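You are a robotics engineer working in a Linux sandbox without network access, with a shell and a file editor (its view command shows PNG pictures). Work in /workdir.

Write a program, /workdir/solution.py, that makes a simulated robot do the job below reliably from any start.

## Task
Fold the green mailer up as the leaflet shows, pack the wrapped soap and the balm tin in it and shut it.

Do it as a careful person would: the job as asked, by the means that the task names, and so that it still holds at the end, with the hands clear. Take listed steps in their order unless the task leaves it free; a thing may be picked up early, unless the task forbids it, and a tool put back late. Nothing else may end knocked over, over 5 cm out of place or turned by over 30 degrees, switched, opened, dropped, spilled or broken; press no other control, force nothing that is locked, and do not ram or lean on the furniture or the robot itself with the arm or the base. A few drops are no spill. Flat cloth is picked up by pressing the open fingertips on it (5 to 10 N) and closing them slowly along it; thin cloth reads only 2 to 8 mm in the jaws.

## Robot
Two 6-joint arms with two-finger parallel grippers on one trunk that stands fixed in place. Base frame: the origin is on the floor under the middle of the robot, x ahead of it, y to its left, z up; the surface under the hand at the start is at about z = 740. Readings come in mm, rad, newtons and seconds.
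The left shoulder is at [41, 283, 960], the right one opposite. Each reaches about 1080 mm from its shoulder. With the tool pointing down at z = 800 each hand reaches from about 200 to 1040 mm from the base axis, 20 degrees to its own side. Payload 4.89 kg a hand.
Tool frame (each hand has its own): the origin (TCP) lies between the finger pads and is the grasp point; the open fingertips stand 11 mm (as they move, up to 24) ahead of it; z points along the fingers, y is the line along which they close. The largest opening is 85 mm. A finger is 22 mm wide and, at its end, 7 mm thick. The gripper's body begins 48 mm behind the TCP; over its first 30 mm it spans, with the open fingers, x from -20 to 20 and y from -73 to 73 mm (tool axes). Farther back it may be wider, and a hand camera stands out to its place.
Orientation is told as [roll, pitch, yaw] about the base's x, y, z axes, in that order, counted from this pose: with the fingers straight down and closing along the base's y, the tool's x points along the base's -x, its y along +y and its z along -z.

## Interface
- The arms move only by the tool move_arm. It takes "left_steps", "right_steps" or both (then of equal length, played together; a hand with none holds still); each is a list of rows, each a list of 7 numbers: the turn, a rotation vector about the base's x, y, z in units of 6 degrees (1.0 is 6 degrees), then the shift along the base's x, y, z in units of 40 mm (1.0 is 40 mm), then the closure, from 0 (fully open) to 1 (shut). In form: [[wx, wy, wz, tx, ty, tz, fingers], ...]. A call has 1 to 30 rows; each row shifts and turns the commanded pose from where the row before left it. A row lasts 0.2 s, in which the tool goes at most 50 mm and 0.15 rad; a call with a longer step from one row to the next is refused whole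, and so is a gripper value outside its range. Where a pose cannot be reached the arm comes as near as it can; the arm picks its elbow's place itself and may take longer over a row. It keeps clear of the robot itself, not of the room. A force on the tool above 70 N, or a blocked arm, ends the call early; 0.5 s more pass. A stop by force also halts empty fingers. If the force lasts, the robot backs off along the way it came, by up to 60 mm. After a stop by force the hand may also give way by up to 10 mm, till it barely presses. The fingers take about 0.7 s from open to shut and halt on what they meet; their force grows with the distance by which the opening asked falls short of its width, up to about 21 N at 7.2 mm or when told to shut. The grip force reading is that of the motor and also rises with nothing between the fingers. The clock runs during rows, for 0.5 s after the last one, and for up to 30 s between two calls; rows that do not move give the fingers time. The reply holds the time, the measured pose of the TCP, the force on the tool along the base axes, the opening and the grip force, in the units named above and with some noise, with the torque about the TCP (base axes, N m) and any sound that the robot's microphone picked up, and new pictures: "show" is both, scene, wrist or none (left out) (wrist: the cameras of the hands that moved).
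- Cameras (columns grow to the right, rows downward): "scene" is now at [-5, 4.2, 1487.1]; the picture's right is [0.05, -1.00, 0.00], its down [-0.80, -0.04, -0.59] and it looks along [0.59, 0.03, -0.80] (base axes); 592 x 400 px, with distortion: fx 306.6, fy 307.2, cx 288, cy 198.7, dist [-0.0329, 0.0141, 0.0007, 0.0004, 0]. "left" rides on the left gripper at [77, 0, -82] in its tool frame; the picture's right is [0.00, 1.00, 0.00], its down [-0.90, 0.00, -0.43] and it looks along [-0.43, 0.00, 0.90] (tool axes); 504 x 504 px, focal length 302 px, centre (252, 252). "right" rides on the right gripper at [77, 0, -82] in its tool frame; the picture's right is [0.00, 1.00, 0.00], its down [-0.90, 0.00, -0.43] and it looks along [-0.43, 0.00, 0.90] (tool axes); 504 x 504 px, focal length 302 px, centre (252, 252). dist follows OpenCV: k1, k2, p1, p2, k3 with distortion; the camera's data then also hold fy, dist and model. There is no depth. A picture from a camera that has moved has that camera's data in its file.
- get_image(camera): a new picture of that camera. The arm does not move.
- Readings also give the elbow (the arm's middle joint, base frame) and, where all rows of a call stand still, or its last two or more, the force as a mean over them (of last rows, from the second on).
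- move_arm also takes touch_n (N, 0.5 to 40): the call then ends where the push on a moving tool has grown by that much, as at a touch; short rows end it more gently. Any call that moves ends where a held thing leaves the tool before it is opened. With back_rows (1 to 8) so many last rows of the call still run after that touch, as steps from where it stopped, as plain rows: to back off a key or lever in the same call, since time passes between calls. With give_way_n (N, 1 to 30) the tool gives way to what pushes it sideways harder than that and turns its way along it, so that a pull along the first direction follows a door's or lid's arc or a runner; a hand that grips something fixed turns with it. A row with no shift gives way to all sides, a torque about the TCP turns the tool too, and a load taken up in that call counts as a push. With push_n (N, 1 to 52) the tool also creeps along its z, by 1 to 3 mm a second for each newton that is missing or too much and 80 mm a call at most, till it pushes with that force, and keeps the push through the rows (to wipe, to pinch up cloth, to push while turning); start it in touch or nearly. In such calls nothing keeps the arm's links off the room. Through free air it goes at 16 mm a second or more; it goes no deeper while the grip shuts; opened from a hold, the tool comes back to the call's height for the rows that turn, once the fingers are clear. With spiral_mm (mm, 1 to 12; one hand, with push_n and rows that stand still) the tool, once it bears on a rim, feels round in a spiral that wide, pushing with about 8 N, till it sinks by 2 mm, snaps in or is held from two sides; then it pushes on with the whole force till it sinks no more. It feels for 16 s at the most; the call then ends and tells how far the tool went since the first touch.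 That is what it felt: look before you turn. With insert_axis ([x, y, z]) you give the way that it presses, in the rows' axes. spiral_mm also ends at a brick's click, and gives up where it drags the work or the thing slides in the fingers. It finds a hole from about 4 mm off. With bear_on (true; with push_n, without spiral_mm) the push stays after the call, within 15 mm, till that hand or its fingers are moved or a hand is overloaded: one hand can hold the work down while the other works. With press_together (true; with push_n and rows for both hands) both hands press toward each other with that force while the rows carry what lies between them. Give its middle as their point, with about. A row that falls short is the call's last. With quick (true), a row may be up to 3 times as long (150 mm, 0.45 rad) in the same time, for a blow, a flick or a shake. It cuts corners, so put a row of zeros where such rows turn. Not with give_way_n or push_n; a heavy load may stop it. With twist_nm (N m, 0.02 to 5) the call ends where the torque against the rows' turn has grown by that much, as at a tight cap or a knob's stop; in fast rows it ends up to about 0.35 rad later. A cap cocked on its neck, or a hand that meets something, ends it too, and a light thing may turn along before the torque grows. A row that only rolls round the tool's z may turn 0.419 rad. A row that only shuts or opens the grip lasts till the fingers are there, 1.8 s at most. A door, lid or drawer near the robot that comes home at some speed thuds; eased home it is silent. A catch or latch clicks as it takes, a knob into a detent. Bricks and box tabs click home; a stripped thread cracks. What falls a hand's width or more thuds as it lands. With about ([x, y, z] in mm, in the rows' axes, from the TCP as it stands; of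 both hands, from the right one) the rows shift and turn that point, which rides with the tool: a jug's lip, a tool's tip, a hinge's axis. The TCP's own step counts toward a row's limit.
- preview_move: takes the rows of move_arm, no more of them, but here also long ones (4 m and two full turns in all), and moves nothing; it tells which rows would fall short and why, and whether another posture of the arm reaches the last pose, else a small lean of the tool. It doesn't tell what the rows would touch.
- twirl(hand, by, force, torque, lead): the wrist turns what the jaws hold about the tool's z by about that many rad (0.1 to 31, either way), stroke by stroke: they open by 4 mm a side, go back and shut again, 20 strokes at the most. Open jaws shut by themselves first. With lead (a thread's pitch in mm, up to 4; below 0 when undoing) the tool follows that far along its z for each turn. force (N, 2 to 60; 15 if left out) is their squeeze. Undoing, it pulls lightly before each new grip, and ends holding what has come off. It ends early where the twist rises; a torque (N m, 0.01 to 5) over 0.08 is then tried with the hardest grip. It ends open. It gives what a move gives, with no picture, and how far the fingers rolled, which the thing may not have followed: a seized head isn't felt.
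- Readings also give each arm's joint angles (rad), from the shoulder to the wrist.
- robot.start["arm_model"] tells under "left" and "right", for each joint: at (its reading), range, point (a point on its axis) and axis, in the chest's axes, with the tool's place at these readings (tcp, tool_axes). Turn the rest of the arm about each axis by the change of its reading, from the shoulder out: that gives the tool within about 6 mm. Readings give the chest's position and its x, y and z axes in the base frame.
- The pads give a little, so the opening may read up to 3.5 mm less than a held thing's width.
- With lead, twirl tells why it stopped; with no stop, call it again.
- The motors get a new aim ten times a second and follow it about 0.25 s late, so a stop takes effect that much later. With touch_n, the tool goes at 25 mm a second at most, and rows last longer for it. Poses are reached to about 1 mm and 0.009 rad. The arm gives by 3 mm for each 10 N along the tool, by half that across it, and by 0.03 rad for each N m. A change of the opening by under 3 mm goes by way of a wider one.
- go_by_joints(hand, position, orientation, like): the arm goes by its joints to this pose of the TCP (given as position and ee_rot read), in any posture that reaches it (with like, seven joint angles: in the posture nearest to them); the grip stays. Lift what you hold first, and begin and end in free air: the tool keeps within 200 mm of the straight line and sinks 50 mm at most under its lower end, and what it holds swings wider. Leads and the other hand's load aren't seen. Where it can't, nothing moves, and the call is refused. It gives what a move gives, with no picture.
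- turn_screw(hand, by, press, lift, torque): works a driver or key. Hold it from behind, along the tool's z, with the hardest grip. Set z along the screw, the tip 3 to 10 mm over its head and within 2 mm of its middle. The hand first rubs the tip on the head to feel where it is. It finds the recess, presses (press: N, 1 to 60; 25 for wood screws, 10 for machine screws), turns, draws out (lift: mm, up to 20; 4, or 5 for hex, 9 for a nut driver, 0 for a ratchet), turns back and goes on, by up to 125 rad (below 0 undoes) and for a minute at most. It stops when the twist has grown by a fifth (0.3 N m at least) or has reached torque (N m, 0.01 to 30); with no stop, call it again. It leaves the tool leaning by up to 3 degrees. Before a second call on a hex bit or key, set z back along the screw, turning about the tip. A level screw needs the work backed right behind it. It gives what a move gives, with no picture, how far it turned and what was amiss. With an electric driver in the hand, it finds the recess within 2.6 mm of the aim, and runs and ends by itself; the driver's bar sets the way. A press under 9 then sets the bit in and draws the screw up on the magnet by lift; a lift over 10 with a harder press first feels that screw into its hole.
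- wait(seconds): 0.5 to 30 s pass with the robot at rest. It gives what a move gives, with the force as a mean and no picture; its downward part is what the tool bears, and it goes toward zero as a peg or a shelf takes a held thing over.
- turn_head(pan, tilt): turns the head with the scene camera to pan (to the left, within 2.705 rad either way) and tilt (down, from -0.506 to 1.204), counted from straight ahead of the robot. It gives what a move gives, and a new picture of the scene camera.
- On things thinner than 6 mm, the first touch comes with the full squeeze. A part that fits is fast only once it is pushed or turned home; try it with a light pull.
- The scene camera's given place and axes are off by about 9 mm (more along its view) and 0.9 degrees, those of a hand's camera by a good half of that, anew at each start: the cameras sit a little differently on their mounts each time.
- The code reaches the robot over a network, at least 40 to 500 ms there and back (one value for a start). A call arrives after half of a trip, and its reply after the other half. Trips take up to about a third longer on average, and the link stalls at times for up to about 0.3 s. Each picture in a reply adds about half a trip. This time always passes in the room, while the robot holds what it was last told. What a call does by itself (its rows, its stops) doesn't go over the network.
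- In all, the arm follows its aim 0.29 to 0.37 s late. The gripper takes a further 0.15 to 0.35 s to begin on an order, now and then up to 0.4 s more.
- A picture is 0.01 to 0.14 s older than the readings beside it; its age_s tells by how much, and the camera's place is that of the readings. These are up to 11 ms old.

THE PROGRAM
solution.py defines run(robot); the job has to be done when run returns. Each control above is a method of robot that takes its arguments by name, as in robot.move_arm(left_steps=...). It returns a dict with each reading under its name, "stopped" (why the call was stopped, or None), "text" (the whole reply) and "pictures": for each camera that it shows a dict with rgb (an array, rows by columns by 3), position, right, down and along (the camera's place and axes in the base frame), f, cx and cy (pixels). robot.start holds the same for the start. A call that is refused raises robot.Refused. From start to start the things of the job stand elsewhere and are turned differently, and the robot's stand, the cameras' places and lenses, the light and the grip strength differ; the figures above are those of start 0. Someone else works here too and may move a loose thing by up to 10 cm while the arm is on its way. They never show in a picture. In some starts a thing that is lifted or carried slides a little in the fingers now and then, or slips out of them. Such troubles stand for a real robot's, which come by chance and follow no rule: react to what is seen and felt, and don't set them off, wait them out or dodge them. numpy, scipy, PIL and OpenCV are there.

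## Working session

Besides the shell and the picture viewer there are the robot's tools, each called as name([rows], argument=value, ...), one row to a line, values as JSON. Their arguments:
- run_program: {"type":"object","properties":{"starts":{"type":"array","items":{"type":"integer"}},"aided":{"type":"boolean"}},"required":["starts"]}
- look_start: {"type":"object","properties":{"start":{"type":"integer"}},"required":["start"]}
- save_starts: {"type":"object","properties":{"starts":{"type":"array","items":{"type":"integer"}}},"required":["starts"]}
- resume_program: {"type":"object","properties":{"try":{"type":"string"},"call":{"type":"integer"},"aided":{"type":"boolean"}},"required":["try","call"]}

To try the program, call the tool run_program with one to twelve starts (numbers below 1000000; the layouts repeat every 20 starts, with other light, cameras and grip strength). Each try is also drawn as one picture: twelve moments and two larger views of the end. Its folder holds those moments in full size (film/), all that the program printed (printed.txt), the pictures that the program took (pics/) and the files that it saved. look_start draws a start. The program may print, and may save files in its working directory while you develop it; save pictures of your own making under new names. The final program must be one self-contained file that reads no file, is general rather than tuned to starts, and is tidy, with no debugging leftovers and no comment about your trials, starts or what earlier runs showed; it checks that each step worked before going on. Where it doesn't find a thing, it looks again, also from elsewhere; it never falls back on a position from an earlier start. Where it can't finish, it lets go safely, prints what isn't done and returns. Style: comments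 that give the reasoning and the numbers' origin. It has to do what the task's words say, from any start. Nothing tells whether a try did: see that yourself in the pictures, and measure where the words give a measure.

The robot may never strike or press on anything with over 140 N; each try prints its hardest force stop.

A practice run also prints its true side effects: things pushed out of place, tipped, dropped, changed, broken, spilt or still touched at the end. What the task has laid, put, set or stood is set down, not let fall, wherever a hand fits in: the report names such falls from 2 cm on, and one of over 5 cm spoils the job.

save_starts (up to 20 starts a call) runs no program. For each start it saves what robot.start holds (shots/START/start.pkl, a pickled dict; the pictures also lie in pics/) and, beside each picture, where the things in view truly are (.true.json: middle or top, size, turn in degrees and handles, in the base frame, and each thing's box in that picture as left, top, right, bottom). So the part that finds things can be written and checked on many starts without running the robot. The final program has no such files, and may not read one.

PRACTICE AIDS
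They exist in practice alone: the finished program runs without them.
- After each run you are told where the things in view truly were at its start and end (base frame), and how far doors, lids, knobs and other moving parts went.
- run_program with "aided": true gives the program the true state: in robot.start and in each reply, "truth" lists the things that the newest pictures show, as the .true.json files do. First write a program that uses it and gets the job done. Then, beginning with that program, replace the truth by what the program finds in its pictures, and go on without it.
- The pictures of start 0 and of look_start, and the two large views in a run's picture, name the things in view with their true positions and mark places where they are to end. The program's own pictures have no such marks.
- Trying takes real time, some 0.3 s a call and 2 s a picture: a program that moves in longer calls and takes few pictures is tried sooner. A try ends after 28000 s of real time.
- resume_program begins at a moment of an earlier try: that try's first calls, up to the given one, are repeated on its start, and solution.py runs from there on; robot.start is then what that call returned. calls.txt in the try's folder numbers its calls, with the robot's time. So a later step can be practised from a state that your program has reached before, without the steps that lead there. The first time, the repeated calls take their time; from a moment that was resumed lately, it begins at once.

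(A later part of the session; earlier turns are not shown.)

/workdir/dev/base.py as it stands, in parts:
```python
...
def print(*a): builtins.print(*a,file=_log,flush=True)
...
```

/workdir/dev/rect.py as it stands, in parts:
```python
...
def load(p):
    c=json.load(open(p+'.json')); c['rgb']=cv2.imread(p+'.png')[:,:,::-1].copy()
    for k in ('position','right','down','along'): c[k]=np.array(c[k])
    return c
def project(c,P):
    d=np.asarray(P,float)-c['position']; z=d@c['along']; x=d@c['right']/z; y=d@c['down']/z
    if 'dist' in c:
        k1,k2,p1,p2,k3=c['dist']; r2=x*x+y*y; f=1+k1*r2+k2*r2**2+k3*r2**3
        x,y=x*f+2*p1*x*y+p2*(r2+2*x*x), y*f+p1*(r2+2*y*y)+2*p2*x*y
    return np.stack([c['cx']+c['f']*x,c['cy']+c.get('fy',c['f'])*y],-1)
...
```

run_program(starts=[6,9,11], aided=true)

```text
start 6: the program ran to its end; ended at 64 s after 16 calls; force stops 0; side effects: gift box is still touched; picture: runs/009_start6/film.png
truly, at the start (base frame, mm): green mailer middle [522.0, -26.0, 741.0], turned -82.0 degrees; wrapped soap middle [431.0, 236.0, 750.0], turned -143.0 degrees; green mailer inside top [526.0, -26.0, 742.0], turned -82.0 degrees; balm tin middle [432.0, -361.0, 749.0], turned -90.0 degrees; green mailer left back ear middle [591.0, 98.0, 741.0], turned to 0.0 degrees (shut 90.0, open 0.0); green mailer left wall top middle [500.0, 130.0, 741.0], turned to 0.0 degrees (shut 90.0, open 0.0); green mailer left outer wall middle [505.0, 96.0, 741.0], turned to -0.0 degrees (shut 90.0, open 0.0); green mailer left inner wall middle [495.0, 163.0, 741.0], turned to 0.0 degrees (shut 90.0, open 0.0); green mailer left lid wing middle [681.0, 104.0, 741.0], turned to 0.0 degrees (shut 90.0, open 0.0); green mailer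 back wall middle [609.0, -14.0, 741.0], turned to -0.0 degrees (shut 90.0, open 0.0); green mailer left front ear middle [420.0, 74.0, 741.0], turned to -0.0 degrees (shut 90.0, open 0.0); green mailer lid middle [695.0, -2.0, 741.0], turned to -0.0 degrees (shut 90.0, open 0.0); green mailer right inner wall middle [548.0, -215.0, 741.0], turned to 0.0 degrees (shut 90.0, open 0.0); green mailer right wall top middle [544.0, -182.0, 741.0], turned to 0.0 degrees (shut 90.0, open 0.0); green mailer tuck flap middle [778.0, 10.0, 741.0], turned to -0.0 degrees (shut 90.0, open 0.0); green mailer front wall middle [435.0, -38.0, 741.0], turned to 0.0 degrees (shut 90.0, open 0.0)
truly, at the end (base frame, mm): green mailer middle [524.0, -26.0, 741.0], turned -82.0 degrees; wrapped soap middle [431.0, 236.0, 750.0], turned -143.0 degrees; green mailer inside top [528.0, -26.0, 742.0], turned -82.0 degrees; green mailer back wall middle [611.0, -14.0, 741.0], turned to 0.0 degrees (shut 90.0, open 0.0); green mailer front wall middle [462.0, -35.0, 772.0], turned to 79.4 degrees (shut 90.0, open 0.0); green mailer right front ear middle [479.0, -147.0, 771.0], turned to 0.0 degrees (shut 90.0, open 0.0); green mailer left back ear middle [593.0, 98.0, 741.0], turned to 0.0 degrees (shut 90.0, open 0.0); green mailer left outer wall middle [506.0, 95.0, 741.0], turned to 0.0 degrees (shut 90.0, open 0.0); green mailer right back ear middle [626.0, -126.0, 741.0], turned to 0.0 degrees (shut 90.0, open 0.0); green mailer lid middle [697.0, -1.0, 741.0], turned to -0.0 degrees (shut 90.0, open 0.0); green mailer right outer wall middle [541.0, -148.0, 741.0], turned to 0.0 degrees (shut 90.0, open 0.0); green mailer left front ear middle [446.0, 77.0, 771.0], turned to 0.0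 degrees (shut 90.0, open 0.0); green mailer left wall top middle [501.0, 129.0, 741.0], turned to -0.0 degrees (shut 90.0, open 0.0); green mailer left lid wing middle [682.0, 105.0, 741.0], turned to 0.0 degrees (shut 90.0, open 0.0); green mailer right wall top middle [546.0, -182.0, 741.0], turned to -0.0 degrees (shut 90.0, open 0.0); green mailer right lid wing middle [713.0, -106.0, 741.0], turned to -0.0 degrees (shut 90.0, open 0.0)
truly, parts that move: green mailer left back ear turns from 90 (shut) to 0 (open) degrees: 0 at the start, 0 to 0 on the way, 0 at the end; green mailer left wall top turns from 90 (shut) to 0 (open) degrees: 0 at the start, 0 to 0 on the way, -0 at the end; green mailer left outer wall turns from 90 (shut) to 0 (open) degrees: -0 at the start, -0 to -0 on the way, 0 at the end; green mailer left inner wall turns from 90 (shut) to 0 (open) degrees: 0 at the start, 0 to 0 on the way, 0 at the end; green mailer left lid wing turns from 90 (shut) to 0 (open) degrees: 0 at the start, 0 to 0 on the way, 0 at the end; green mailer back wall turns from 90 (shut) to 0 (open) degrees: -0 at the start, -0 to -0 on the way, 0 at the end; green mailer left front ear turns from 90 (shut) to 0 (open) degrees: -0 at the start, -0 to -0 on the way, 0 at the end; green mailer lid turns from 90 (shut) to 0 (open) degrees: -0 at the start, -0 to -0 on the way, -0 at the end

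start 9: the program ran to its end; ended at 46 s after 20 calls; force stops 0; side effects: gift box is still touched; picture: runs/009_start9/film.png
truly, at the start (base frame, mm): green mailer middle [588.0, 13.0, 741.0], turned -106.0 degrees; wrapped soap middle [618.0, 370.0, 750.0], turned -75.0 degrees; green mailer inside top [592.0, 12.0, 742.0], turned -106.0 degrees; balm tin middle [582.0, -242.0, 749.0], turned 21.0 degrees; green mailer right lid wing middle [726.0, -139.0, 741.0], turned to 0.0 degrees (shut 90.0, open 0.0); green mailer right back ear middle [639.0, -120.0, 741.0], turned to 0.0 degrees (shut 90.0, open 0.0); green mailer right inner wall middle [534.0, -170.0, 741.0], turned to 0.0 degrees (shut 90.0, open 0.0); green mailer right wall top middle [543.0, -138.0, 741.0], turned to 0.0 degrees (shut 90.0, open 0.0); green mailer right outer wall middle [553.0, -105.0, 741.0], turned to -0.0 degrees (shut 90.0, open 0.0); green mailer left front ear middle [537.0, 146.0, 741.0], turned to -0.0 degrees (shut 90.0, open 0.0); green mailer lid middle [756.0, -37.0, 741.0], turned to -0.0 degrees (shut 90.0, open 0.0); green mailer left inner wall middle [642.0, 196.0, 741.0], turned to 0.0 degrees (shut 90.0, open 0.0); green mailer left wall top middle [632.0, 164.0, 741.0], turned to 0.0 degrees (shut 90.0, open 0.0); green mailer back wall middle [672.0, -12.0, 741.0], turned to -0.0 degrees (shut 90.0, open 0.0); green mailer left outer wall middle [623.0, 131.0, 741.0], turned to -0.0 degrees (shut 90.0, open 0.0); green mailer tuck flap middle [836.0, -60.0, 741.0], turned to -0.0 degrees (shut 90.0, open 0.0)
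truly, at the end (base frame, mm): green mailer middle [590.0, 12.0, 741.0], turned -106.0 degrees; wrapped soap middle [618.0, 370.0, 750.0], turned -75.0 degrees; green mailer inside top [594.0, 11.0, 742.0], turned -106.0 degrees; balm tin middle [582.0, -242.0, 749.0], turned 21.0 degrees; green mailer back wall middle [675.0, -12.0, 741.0], turned to 0.0 degrees (shut 90.0, open 0.0); green mailer front wall middle [531.0, 30.0, 772.0], turned to 79.5 degrees (shut 90.0, open 0.0); green mailer right front ear middle [499.0, -79.0, 771.0], turned to -0.0 degrees (shut 90.0, open 0.0); green mailer left back ear middle [704.0, 97.0, 741.0], turned to 0.0 degrees (shut 90.0, open 0.0); green mailer left outer wall middle [624.0, 131.0, 741.0], turned to 0.0 degrees (shut 90.0, open 0.0); green mailer lid middle [758.0, -36.0, 741.0], turned to -0.0 degrees (shut 90.0, open 0.0); green mailer right back ear middle [641.0, -120.0, 741.0], turned to 0.0 degrees (shut 90.0, open 0.0); green mailer right outer wall middle [556.0, -106.0, 741.0], turned to 0.0 degrees (shut 90.0, open 0.0); green mailer left front ear middle [562.0, 138.0, 771.0], turned to -0.0 degrees (shut 90.0, open 0.0); green mailer left wall top middle [634.0, 164.0, 741.0], turned to -0.0 degrees (shut 90.0, open 0.0); green mailer left lid wing middle [788.0, 66.0, 741.0], turned to 0.0 degrees (shut 90.0, open 0.0); green mailer right wall top middle [546.0, -139.0, 741.0], turned to -0.0 degrees (shut 90.0, open 0.0)
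truly, parts that move: green mailer right lid wing turns from 90 (shut) to 0 (open) degrees: 0 at the start, 0 to 0 on the way, 0 at the end; green mailer right back ear turns from 90 (shut) to 0 (open) degrees: 0 at the start, 0 to 0 on the way, 0 at the end; green mailer right inner wall turns from 90 (shut) to 0 (open) degrees: 0 at the start, 0 to 0 on the way, 0 at the end; green mailer right wall top turns from 90 (shut) to 0 (open) degrees: 0 at the start, 0 to 0 on the way, -0 at the end; green mailer right outer wall turns from 90 (shut) to 0 (open) degrees: -0 at the start, -0 to -0 on the way, 0 at the end; green mailer left front ear turns from 90 (shut) to 0 (open) degrees: -0 at the start, -0 to -0 on the way, -0 at the end; green mailer lid turns from 90 (shut) to 0 (open) degrees: -0 at the start, -0 to -0 on the way, -0 at the end; green mailer left inner wall turns from 90 (shut) to 0 (open) degrees: 0 at the start, 0 to 0 on the way, 0 at the end

start 11: the program ran to its end; ended at 23 s after 14 calls; force stops 0; side effects: gift box is still touched; picture: runs/009_start11/film.png
truly, at the start (base frame, mm): green mailer middle [556.0, -95.0, 741.0], turned -80.0 degrees; wrapped soap middle [473.0, 327.0, 750.0], turned 81.0 degrees; green mailer inside top [560.0, -94.0, 742.0], turned -80.0 degrees; balm tin middle [388.0, -345.0, 749.0], turned 124.0 degrees; green mailer left inner wall middle [524.0, 94.0, 741.0], turned to 0.0 degrees (shut 90.0, open 0.0); green mailer right inner wall middle [588.0, -283.0, 741.0], turned to 0.0 degrees (shut 90.0, open 0.0); green mailer left wall top middle [529.0, 60.0, 741.0], turned to 0.0 degrees (shut 90.0, open 0.0); green mailer right wall top middle [582.0, -250.0, 741.0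], turned to 0.0 degrees (shut 90.0, open 0.0); green mailer left outer wall middle [535.0, 27.0, 741.0], turned to -0.0 degrees (shut 90.0, open 0.0); green mailer left back ear middle [622.0, 31.0, 741.0], turned to 0.0 degrees (shut 90.0, open 0.0); green mailer right outer wall middle [576.0, -216.0, 741.0], turned to -0.0 degrees (shut 90.0, open 0.0); green mailer right back ear middle [660.0, -192.0, 741.0], turned to 0.0 degrees (shut 90.0, open 0.0); green mailer left front ear middle [452.0, 2.0, 741.0], turned to -0.0 degrees (shut 90.0, open 0.0); green mailer right lid wing middle [747.0, -170.0, 741.0], turned to 0.0 degrees (shut 90.0, open 0.0); green mailer right front ear middle [490.0, -221.0, 741.0], turned to -0.0 degrees (shut 90.0, open 0.0); green mailer left lid wing middle [711.0, 40.0, 741.0], turned to 0.0 degrees (shut 90.0, open 0.0)
truly, at the end (base frame, mm): green mailer middle [558.0, -95.0, 741.0], turned -80.0 degrees; wrapped soap middle [473.0, 327.0, 750.0], turned 81.0 degrees; green mailer inside top [562.0, -94.0, 742.0], turned -80.0 degrees; balm tin middle [388.0, -345.0, 749.0], turned 124.0 degrees; green mailer right outer wall middle [579.0, -216.0, 741.0], turned to 0.2 degrees (shut 90.0, open 0.0); green mailer back wall middle [645.0, -80.0, 741.0], turned to 0.0 degrees (shut 90.0, open 0.0); green mailer front wall middle [471.0, -110.0, 741.0], turned to 0.1 degrees (shut 90.0, open 0.0); green mailer right inner wall middle [590.0, -283.0, 741.0], turned to -0.2 degrees (shut 90.0, open 0.0); green mailer right back ear middle [662.0, -192.0, 741.0], turned to 0.0 degrees (shut 90.0, open 0.0); green mailer right front ear middle [492.0, -221.0, 741.0], turned to 0.0 degrees (shut 90.0, open 0.0); green mailer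 right wall top middle [584.0, -250.0, 741.0], turned to -0.2 degrees (shut 90.0, open 0.0); green mailer left outer wall middle [537.0, 27.0, 741.0], turned to 0.1 degrees (shut 90.0, open 0.0); green mailer left back ear middle [624.0, 32.0, 741.0], turned to 0.0 degrees (shut 90.0, open 0.0); green mailer left front ear middle [453.0, 2.0, 741.0], turned to 0.0 degrees (shut 90.0, open 0.0); green mailer lid middle [730.0, -65.0, 741.0], turned to -0.0 degrees (shut 90.0, open 0.0); green mailer right lid wing middle [749.0, -170.0, 741.0], turned to 0.0 degrees (shut 90.0, open 0.0)
truly, parts that move: green mailer left inner wall turns from 90 (shut) to 0 (open) degrees: 0 at the start, 0 to 0 on the way, 0 at the end; green mailer right inner wall turns from 90 (shut) to 0 (open) degrees: 0 at the start, -0.2 to 13.2 on the way, -0.2 at the end; green mailer left wall top turns from 90 (shut) to 0 (open) degrees: 0 at the start, 0 to 0 on the way, 0 at the end; green mailer right wall top turns from 90 (shut) to 0 (open) degrees: 0 at the start, -0.4 to 13.6 on the way, -0.2 at the end; green mailer left outer wall turns from 90 (shut) to 0 (open) degrees: -0 at the start, -0 to 0.1 on the way, 0.1 at the end; green mailer left back ear turns from 90 (shut) to 0 (open) degrees: 0 at the start, 0 to 0 on the way, 0 at the end; green mailer right outer wall turns from 90 (shut) to 0 (open) degrees: -0 at the start, -0 to 9 on the way, 0.2 at the end; green mailer right back ear turns from 90 (shut) to 0 (open) degrees: 0 at the start, 0 to 0 on the way, 0 at the end
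```

```bash
cd /workdir; for d in $(ls -d runs/* | tail -3); do stat -c '%y %n' $d; cut -c1-10,52- $d/log.txt; done
```

```text
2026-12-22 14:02:37.877699350 +0000 runs/009_start11
 t5 l[50.9.1   0.8] F[ 1.1 -1.   0.1] [556.0, -95.0, 741.0] -80.0 0  
 t7 l[50.8.5   0.9] F[ 7.1 -0.5  0.8] [556.0, -95.0, 741.0] -80.0 0  
 t8 l[50.6.2  17.6] F[ 7.3 -1.3  1.4] [556.0, -94.0, 741.0] -80.0 0 rt=7 ri=8 
 t10 l[50.0.3  49.5] F[ 0.9 -0.2  0.5] [556.0, -94.0, 741.0] -80.0 0 ro=9 rt=14 ri=13 
 t11 l[50.0.8  79.2] F[ 0.7 -0.4  1.1] [556.0, -94.0, 741.0] -80.0 0  
 t13 l[50.0.7 105.3] F[-0.3 -0.   0.8] [556.0, -94.0, 741.0] -80.0 0  
 t14 l[50.0.4  85.8] F[-0.1 -0.7  0.4] [556.0, -94.0, 741.0] -80.0 0  
 t15 l[50.0.9  75.9] F[-0.5 -0.2  0.5] [556.0, -94.0, 741.0] -80.0 0  
 t17 l[50.0.6  72.6] F[ 0.3 -0.2 -0.8] [556.0, -95.0, 741.0] -80.0 0  
 t18 l[47. 0.1 74.1] F[26.1 -0.2  3.5] [557.0, -92.0, 741.0] -80.0 0  
 t20 l[50.0.5  71.5] F[ 0.5  0.  -1. ] [558.0, -95.0, 741.0] -80.0 0  
 t21 l[50.0.6  72.5] F[ 0.1 -0.2 -0.2] [558.0, -95.0, 741.0] -80.0 0  
 t23 l[50.0.5  73.2] F[ 0.5  0.7 -0.3] [558.0, -95.0, 741.0] -80.0 0  
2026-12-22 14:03:49.377696139 +0000 runs/009_start6
 t5 l[ 0.339.5    1.1] F[-0.5  0.2  0. ] [522.0, -26.0, 741.0] -82.0 0  
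 t7 l[ 0.730.1    0.9] F[ 0.2 -6.1  0.7] [523.0, -26.0, 741.0] -82.0 0  
 t9 l[ 0.703.8   52.5] F[-0.1 -4.7  3.9] [523.0, -26.0, 741.0] -82.0 0 F=54 
 t10 l[ 0.1.5  62.1] F[  4.3 -11.2  40.1] [523.0, -26.0, 741.0] -82.0 0 F=75 
0 t12 l[ 031.6  30.7] F[-0.9 -2.2  0.6] [523.0, -26.0, 741.0] -82.0 0 F=135 
  free t141.1 -93.3  35.9] F[-0.3  0.6 -0.9] [523.0, -26.0, 741.0] -82.0 0 F=68 
3 t19 l[ 030.9  31. ] F[ 0.5 -1.   0.6] [523.0, -26.0, 741.0] -82.0 0 F=135 
  free t210.9 -93.7  37.1] F[-0.1  0.6 -0.5] [523.0, -26.0, 741.0] -82.0 0 F=78 
10 t33 l[ -31.7  31.2] F[ 0.4 -0.6  0.9] [523.0, -26.0, 741.0] -82.0 0 F=134 
  free t350.9 -94.2  36.8] F[0.3 0.3 0.5] [523.0, -26.0, 741.0] -82.0 0 F=79 
25 t62 l[ -31.8  30.7] F[ 0.3 -0.9  0.7] [524.0, -26.0, 741.0] -82.0 0 F=134 
  free t640.8 -93.   36. ] F[-0.4  0.3  0.6] [524.0, -26.0, 741.0] -82.0 0 F=79 
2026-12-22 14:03:20.165697451 +0000 runs/009_start9
 t6 l[-0.839.5    0.2] F[ 0.6 -0.  -0.2] [588.0, 13.0, 741.0] -106.0 0  
 t8 l[-1.129.8    0.9] F[ 1.6 -6.   1.1] [589.0, 13.0, 741.0] -106.0 0  
 t10 l[-1.103.9   51.9] F[ 1.2 -4.8  3.3] [590.0, 13.0, 741.0] -106.0 0 F=53 
 t11 l[-1.4.3  61.5] F[  9.5 -13.8  38.8] [590.0, 13.0, 741.0] -106.0 0 F=72 
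0 t13 l[-131.1  30.3] F[-0.9 -0.7  0.4] [590.0, 13.0, 741.0] -106.0 0 F=135 
  free t140.  -93.1  35.5] F[-0.3  0.1 -0.1] [590.0, 13.0, 741.0] -106.0 0 F=68 
0 t16 l[-131.4  29.1] F[ 0.1 -1.8  1.9] [590.0, 13.0, 741.0] -106.0 0 F=136 
  free t189.9 -93.7  35.5] F[0.3 0.1 1.1] [590.0, 13.0, 741.0] -106.0 0 F=72 
0 t20 l[-131.8  31. ] F[ 1.  -1.2  0.8] [590.0, 13.0, 741.0] -106.0 0 F=134 
  free t210.5 -93.9  34.7] F[ 0.6 -0.2  0.5] [590.0, 13.0, 741.0] -106.0 0 F=73 
0 t23 l[-131.1  30. ] F[-0.1 -1.4  0.1] [590.0, 13.0, 741.0] -106.0 0 F=136 
  free t240.8 -93.4  35.5] F[ 0.5 -0.7 -0.2] [590.0, 13.0, 741.0] -106.0 0 F=75 
0 t26 l[-131.6  30.4] F[ 0.1 -1.6  0.1] [590.0, 13.0, 741.0] -106.0 0 F=135 
  free t281.6 -94.2  35.2] F[-0.4 -0.  -0.8] [590.0, 13.0, 741.0] -106.0 0 F=76 
0 t30 l[-132.5  30.7] F[ 0.7 -1.5  0.4] [590.0, 13.0, 741.0] -106.0 0 F=134 
  free t311.6 -95.2  35.4] F[ 0.1 -0.5  0.8] [590.0, 13.0, 741.0] -106.0 0 F=77 
10 t44 l[--31.3  30.3] F[-0.1 -1.   0.6] [590.0, 12.0, 741.0] -106.0 0 F=135 
  free t452.4 -95.   34.9] F[ 0.1 -0.3  0.1] [590.0, 12.0, 741.0] -106.0 0 F=80 
```

save_starts(starts=[26,46,66,86,106])

```text
shots/26: start.pkl, pics/000_scene.true.json, pics/000_right.true.json, pics/000_left.true.json
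shots/46: start.pkl, pics/000_scene.true.json, pics/000_right.true.json, pics/000_left.true.json
shots/66: start.pkl, pics/000_scene.true.json, pics/000_right.true.json, pics/000_left.true.json
shots/86: start.pkl, pics/000_scene.true.json, pics/000_right.true.json, pics/000_left.true.json
shots/106: start.pkl, pics/000_scene.true.json, pics/000_right.true.json, pics/000_left.true.json
```

```bash
cd /workdir
cd dev; python3 - <<'EOF'
import pickle,json
from rect import *
for s in (6,26,46,66,86,106):
    d=pickle.load(open(f'../shots/{s}/start.pkl','rb')); print(s,d['pictures']['scene']['f'],d['pictures']['left']['f'],d['left_position'],[ (t['centre'],t['yaw']) for t in json.load(open(f'../shots/{s}/pics/000_scene.true.json'))['things'] if t['name']=='green mailer'])
ims=[]
for s in range(20):
    c=load(f'../shots/{s}/pics/000_scene')
    Y,X=np.meshgrid(np.arange(800,-800,-5.),np.arange(1250,150,-5.))
    uv=project(c,np.stack([X,Y,X*0+740],-1)).astype(np.float32)
    im=cv2.remap(c['rgb'],uv[...,0],uv[...,1],1)[:,:,::-1].copy(); im=np.clip(255*(im/255.)**0.7,0,255).astype(np.uint8)
    for x in range(200,1300,200):
        for y in range(-600,800,200): cv2.circle(im,((800-y)//5,(1250-x)//5),2 if (x,y)==(600,0) else 1,(255,255,255),-1)
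    cv2.putText(im,str(s),(3,14),0,0.5,(0,255,255)); ims.append(im)
cv2.imwrite('/tmp/a.png',np.vstack([np.hstack(ims[i*5:i*5+5]) for i in range(4)]))
EOF
```

```text
6 304.8 301.9 [586.2, 140.4, 976.5] [([522.0, -26.0, 741.0], -82.0)]
26 260.4 301.9 [601.5, 244.8, 1015.8] [([522.0, -26.0, 741.0], -82.0)]
46 313.5 301.9 [537.5, 159.6, 1046.3] [([522.0, -26.0, 741.0], -82.0)]
66 269.8 301.9 [591.4, 140.2, 1018.4] [([522.0, -26.0, 741.0], -82.0)]
86 266.0 301.9 [547.0, 122.0, 984.8] [([522.0, -26.0, 741.0], -82.0)]
106 232.9 301.9 [544.9, 130.9, 1061.6] [([522.0, -26.0, 741.0], -82.0)]
```

View /tmp/a.png

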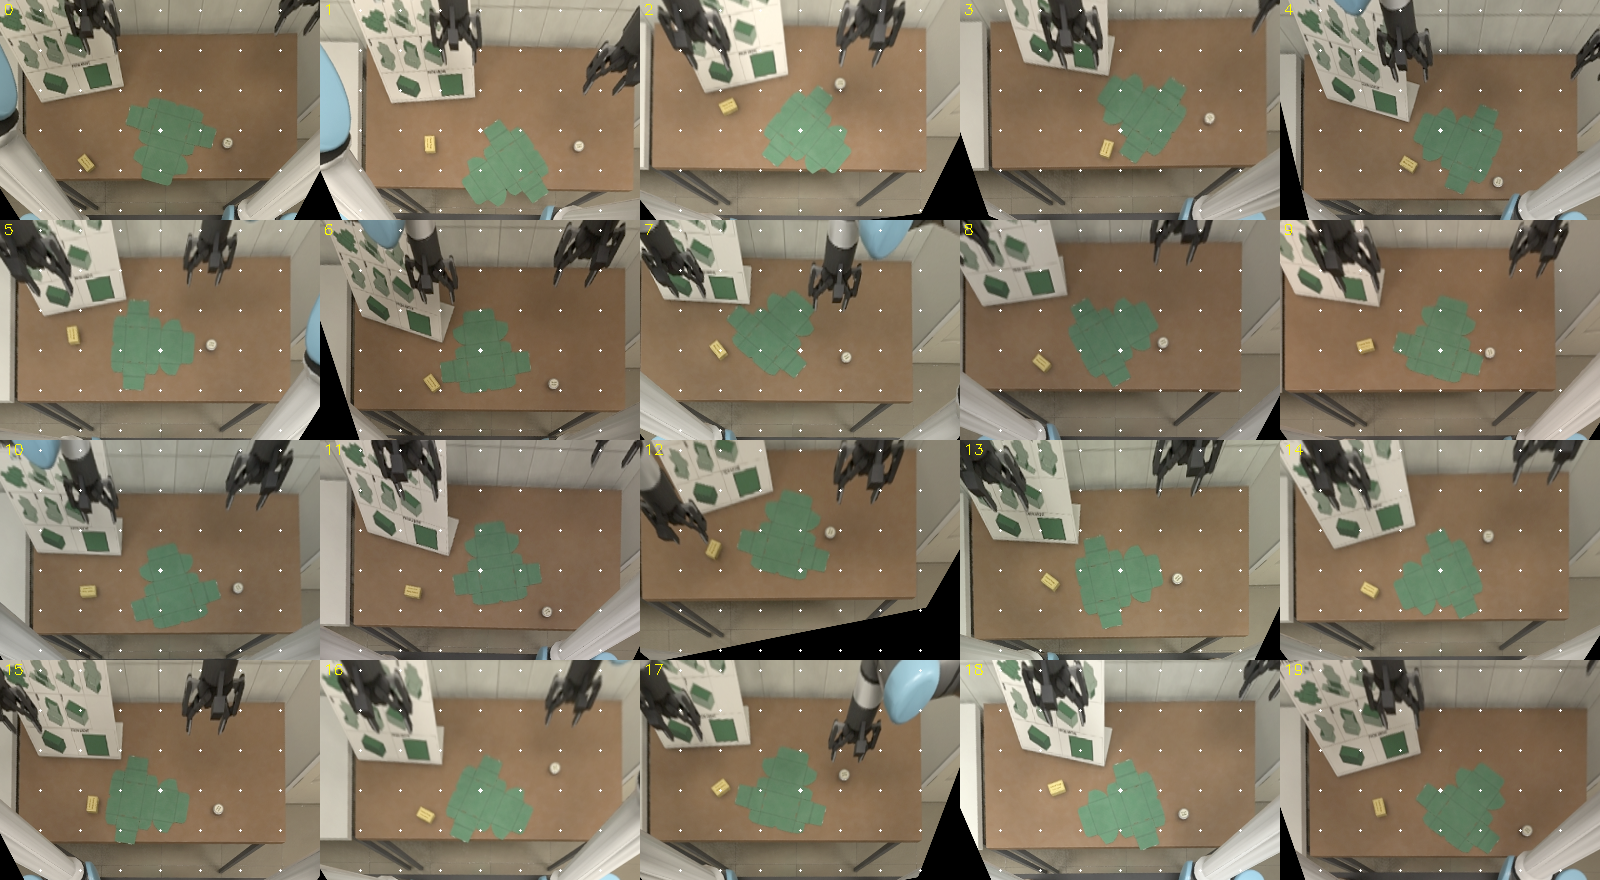

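```bash
cd /tmp; for gl in osmesa egl; do MUJOCO_GL=$gl timeout 60 python3 -c "
import mujoco,time
m=mujoco.MjModel.from_xml_string('<mujoco><worldbody><light pos=\"0 0 1\"/><geom size=\".1\"/></worldbody></mujoco>');d=mujoco.MjData(m);mujoco.mj_forward(m,d)
r=mujoco.Renderer(m,400,400);r.update_scene(d);t=time.time();print('$gl',r.render().mean(),time.time()-t)" 2>&1 | tail -1; done; which gcc cc clang; python3 -c "import numba" 2>&1 | tail -1
```

```text
AttributeError: 'NoneType' object has no attribute 'glGetError'
AttributeError: 'NoneType' object has no attribute 'eglQueryString'
ModuleNotFoundError: No module named 'numba'which: no gcc in (/usr/local/sbin:/usr/local/bin:/usr/sbin:/usr/bin:/sbin:/bin)
which: no cc in (/usr/local/sbin:/usr/local/bin:/usr/sbin:/usr/bin:/sbin:/bin)
which: no clang in (/usr/local/sbin:/usr/local/bin:/usr/sbin:/usr/bin:/sbin:/bin)
```

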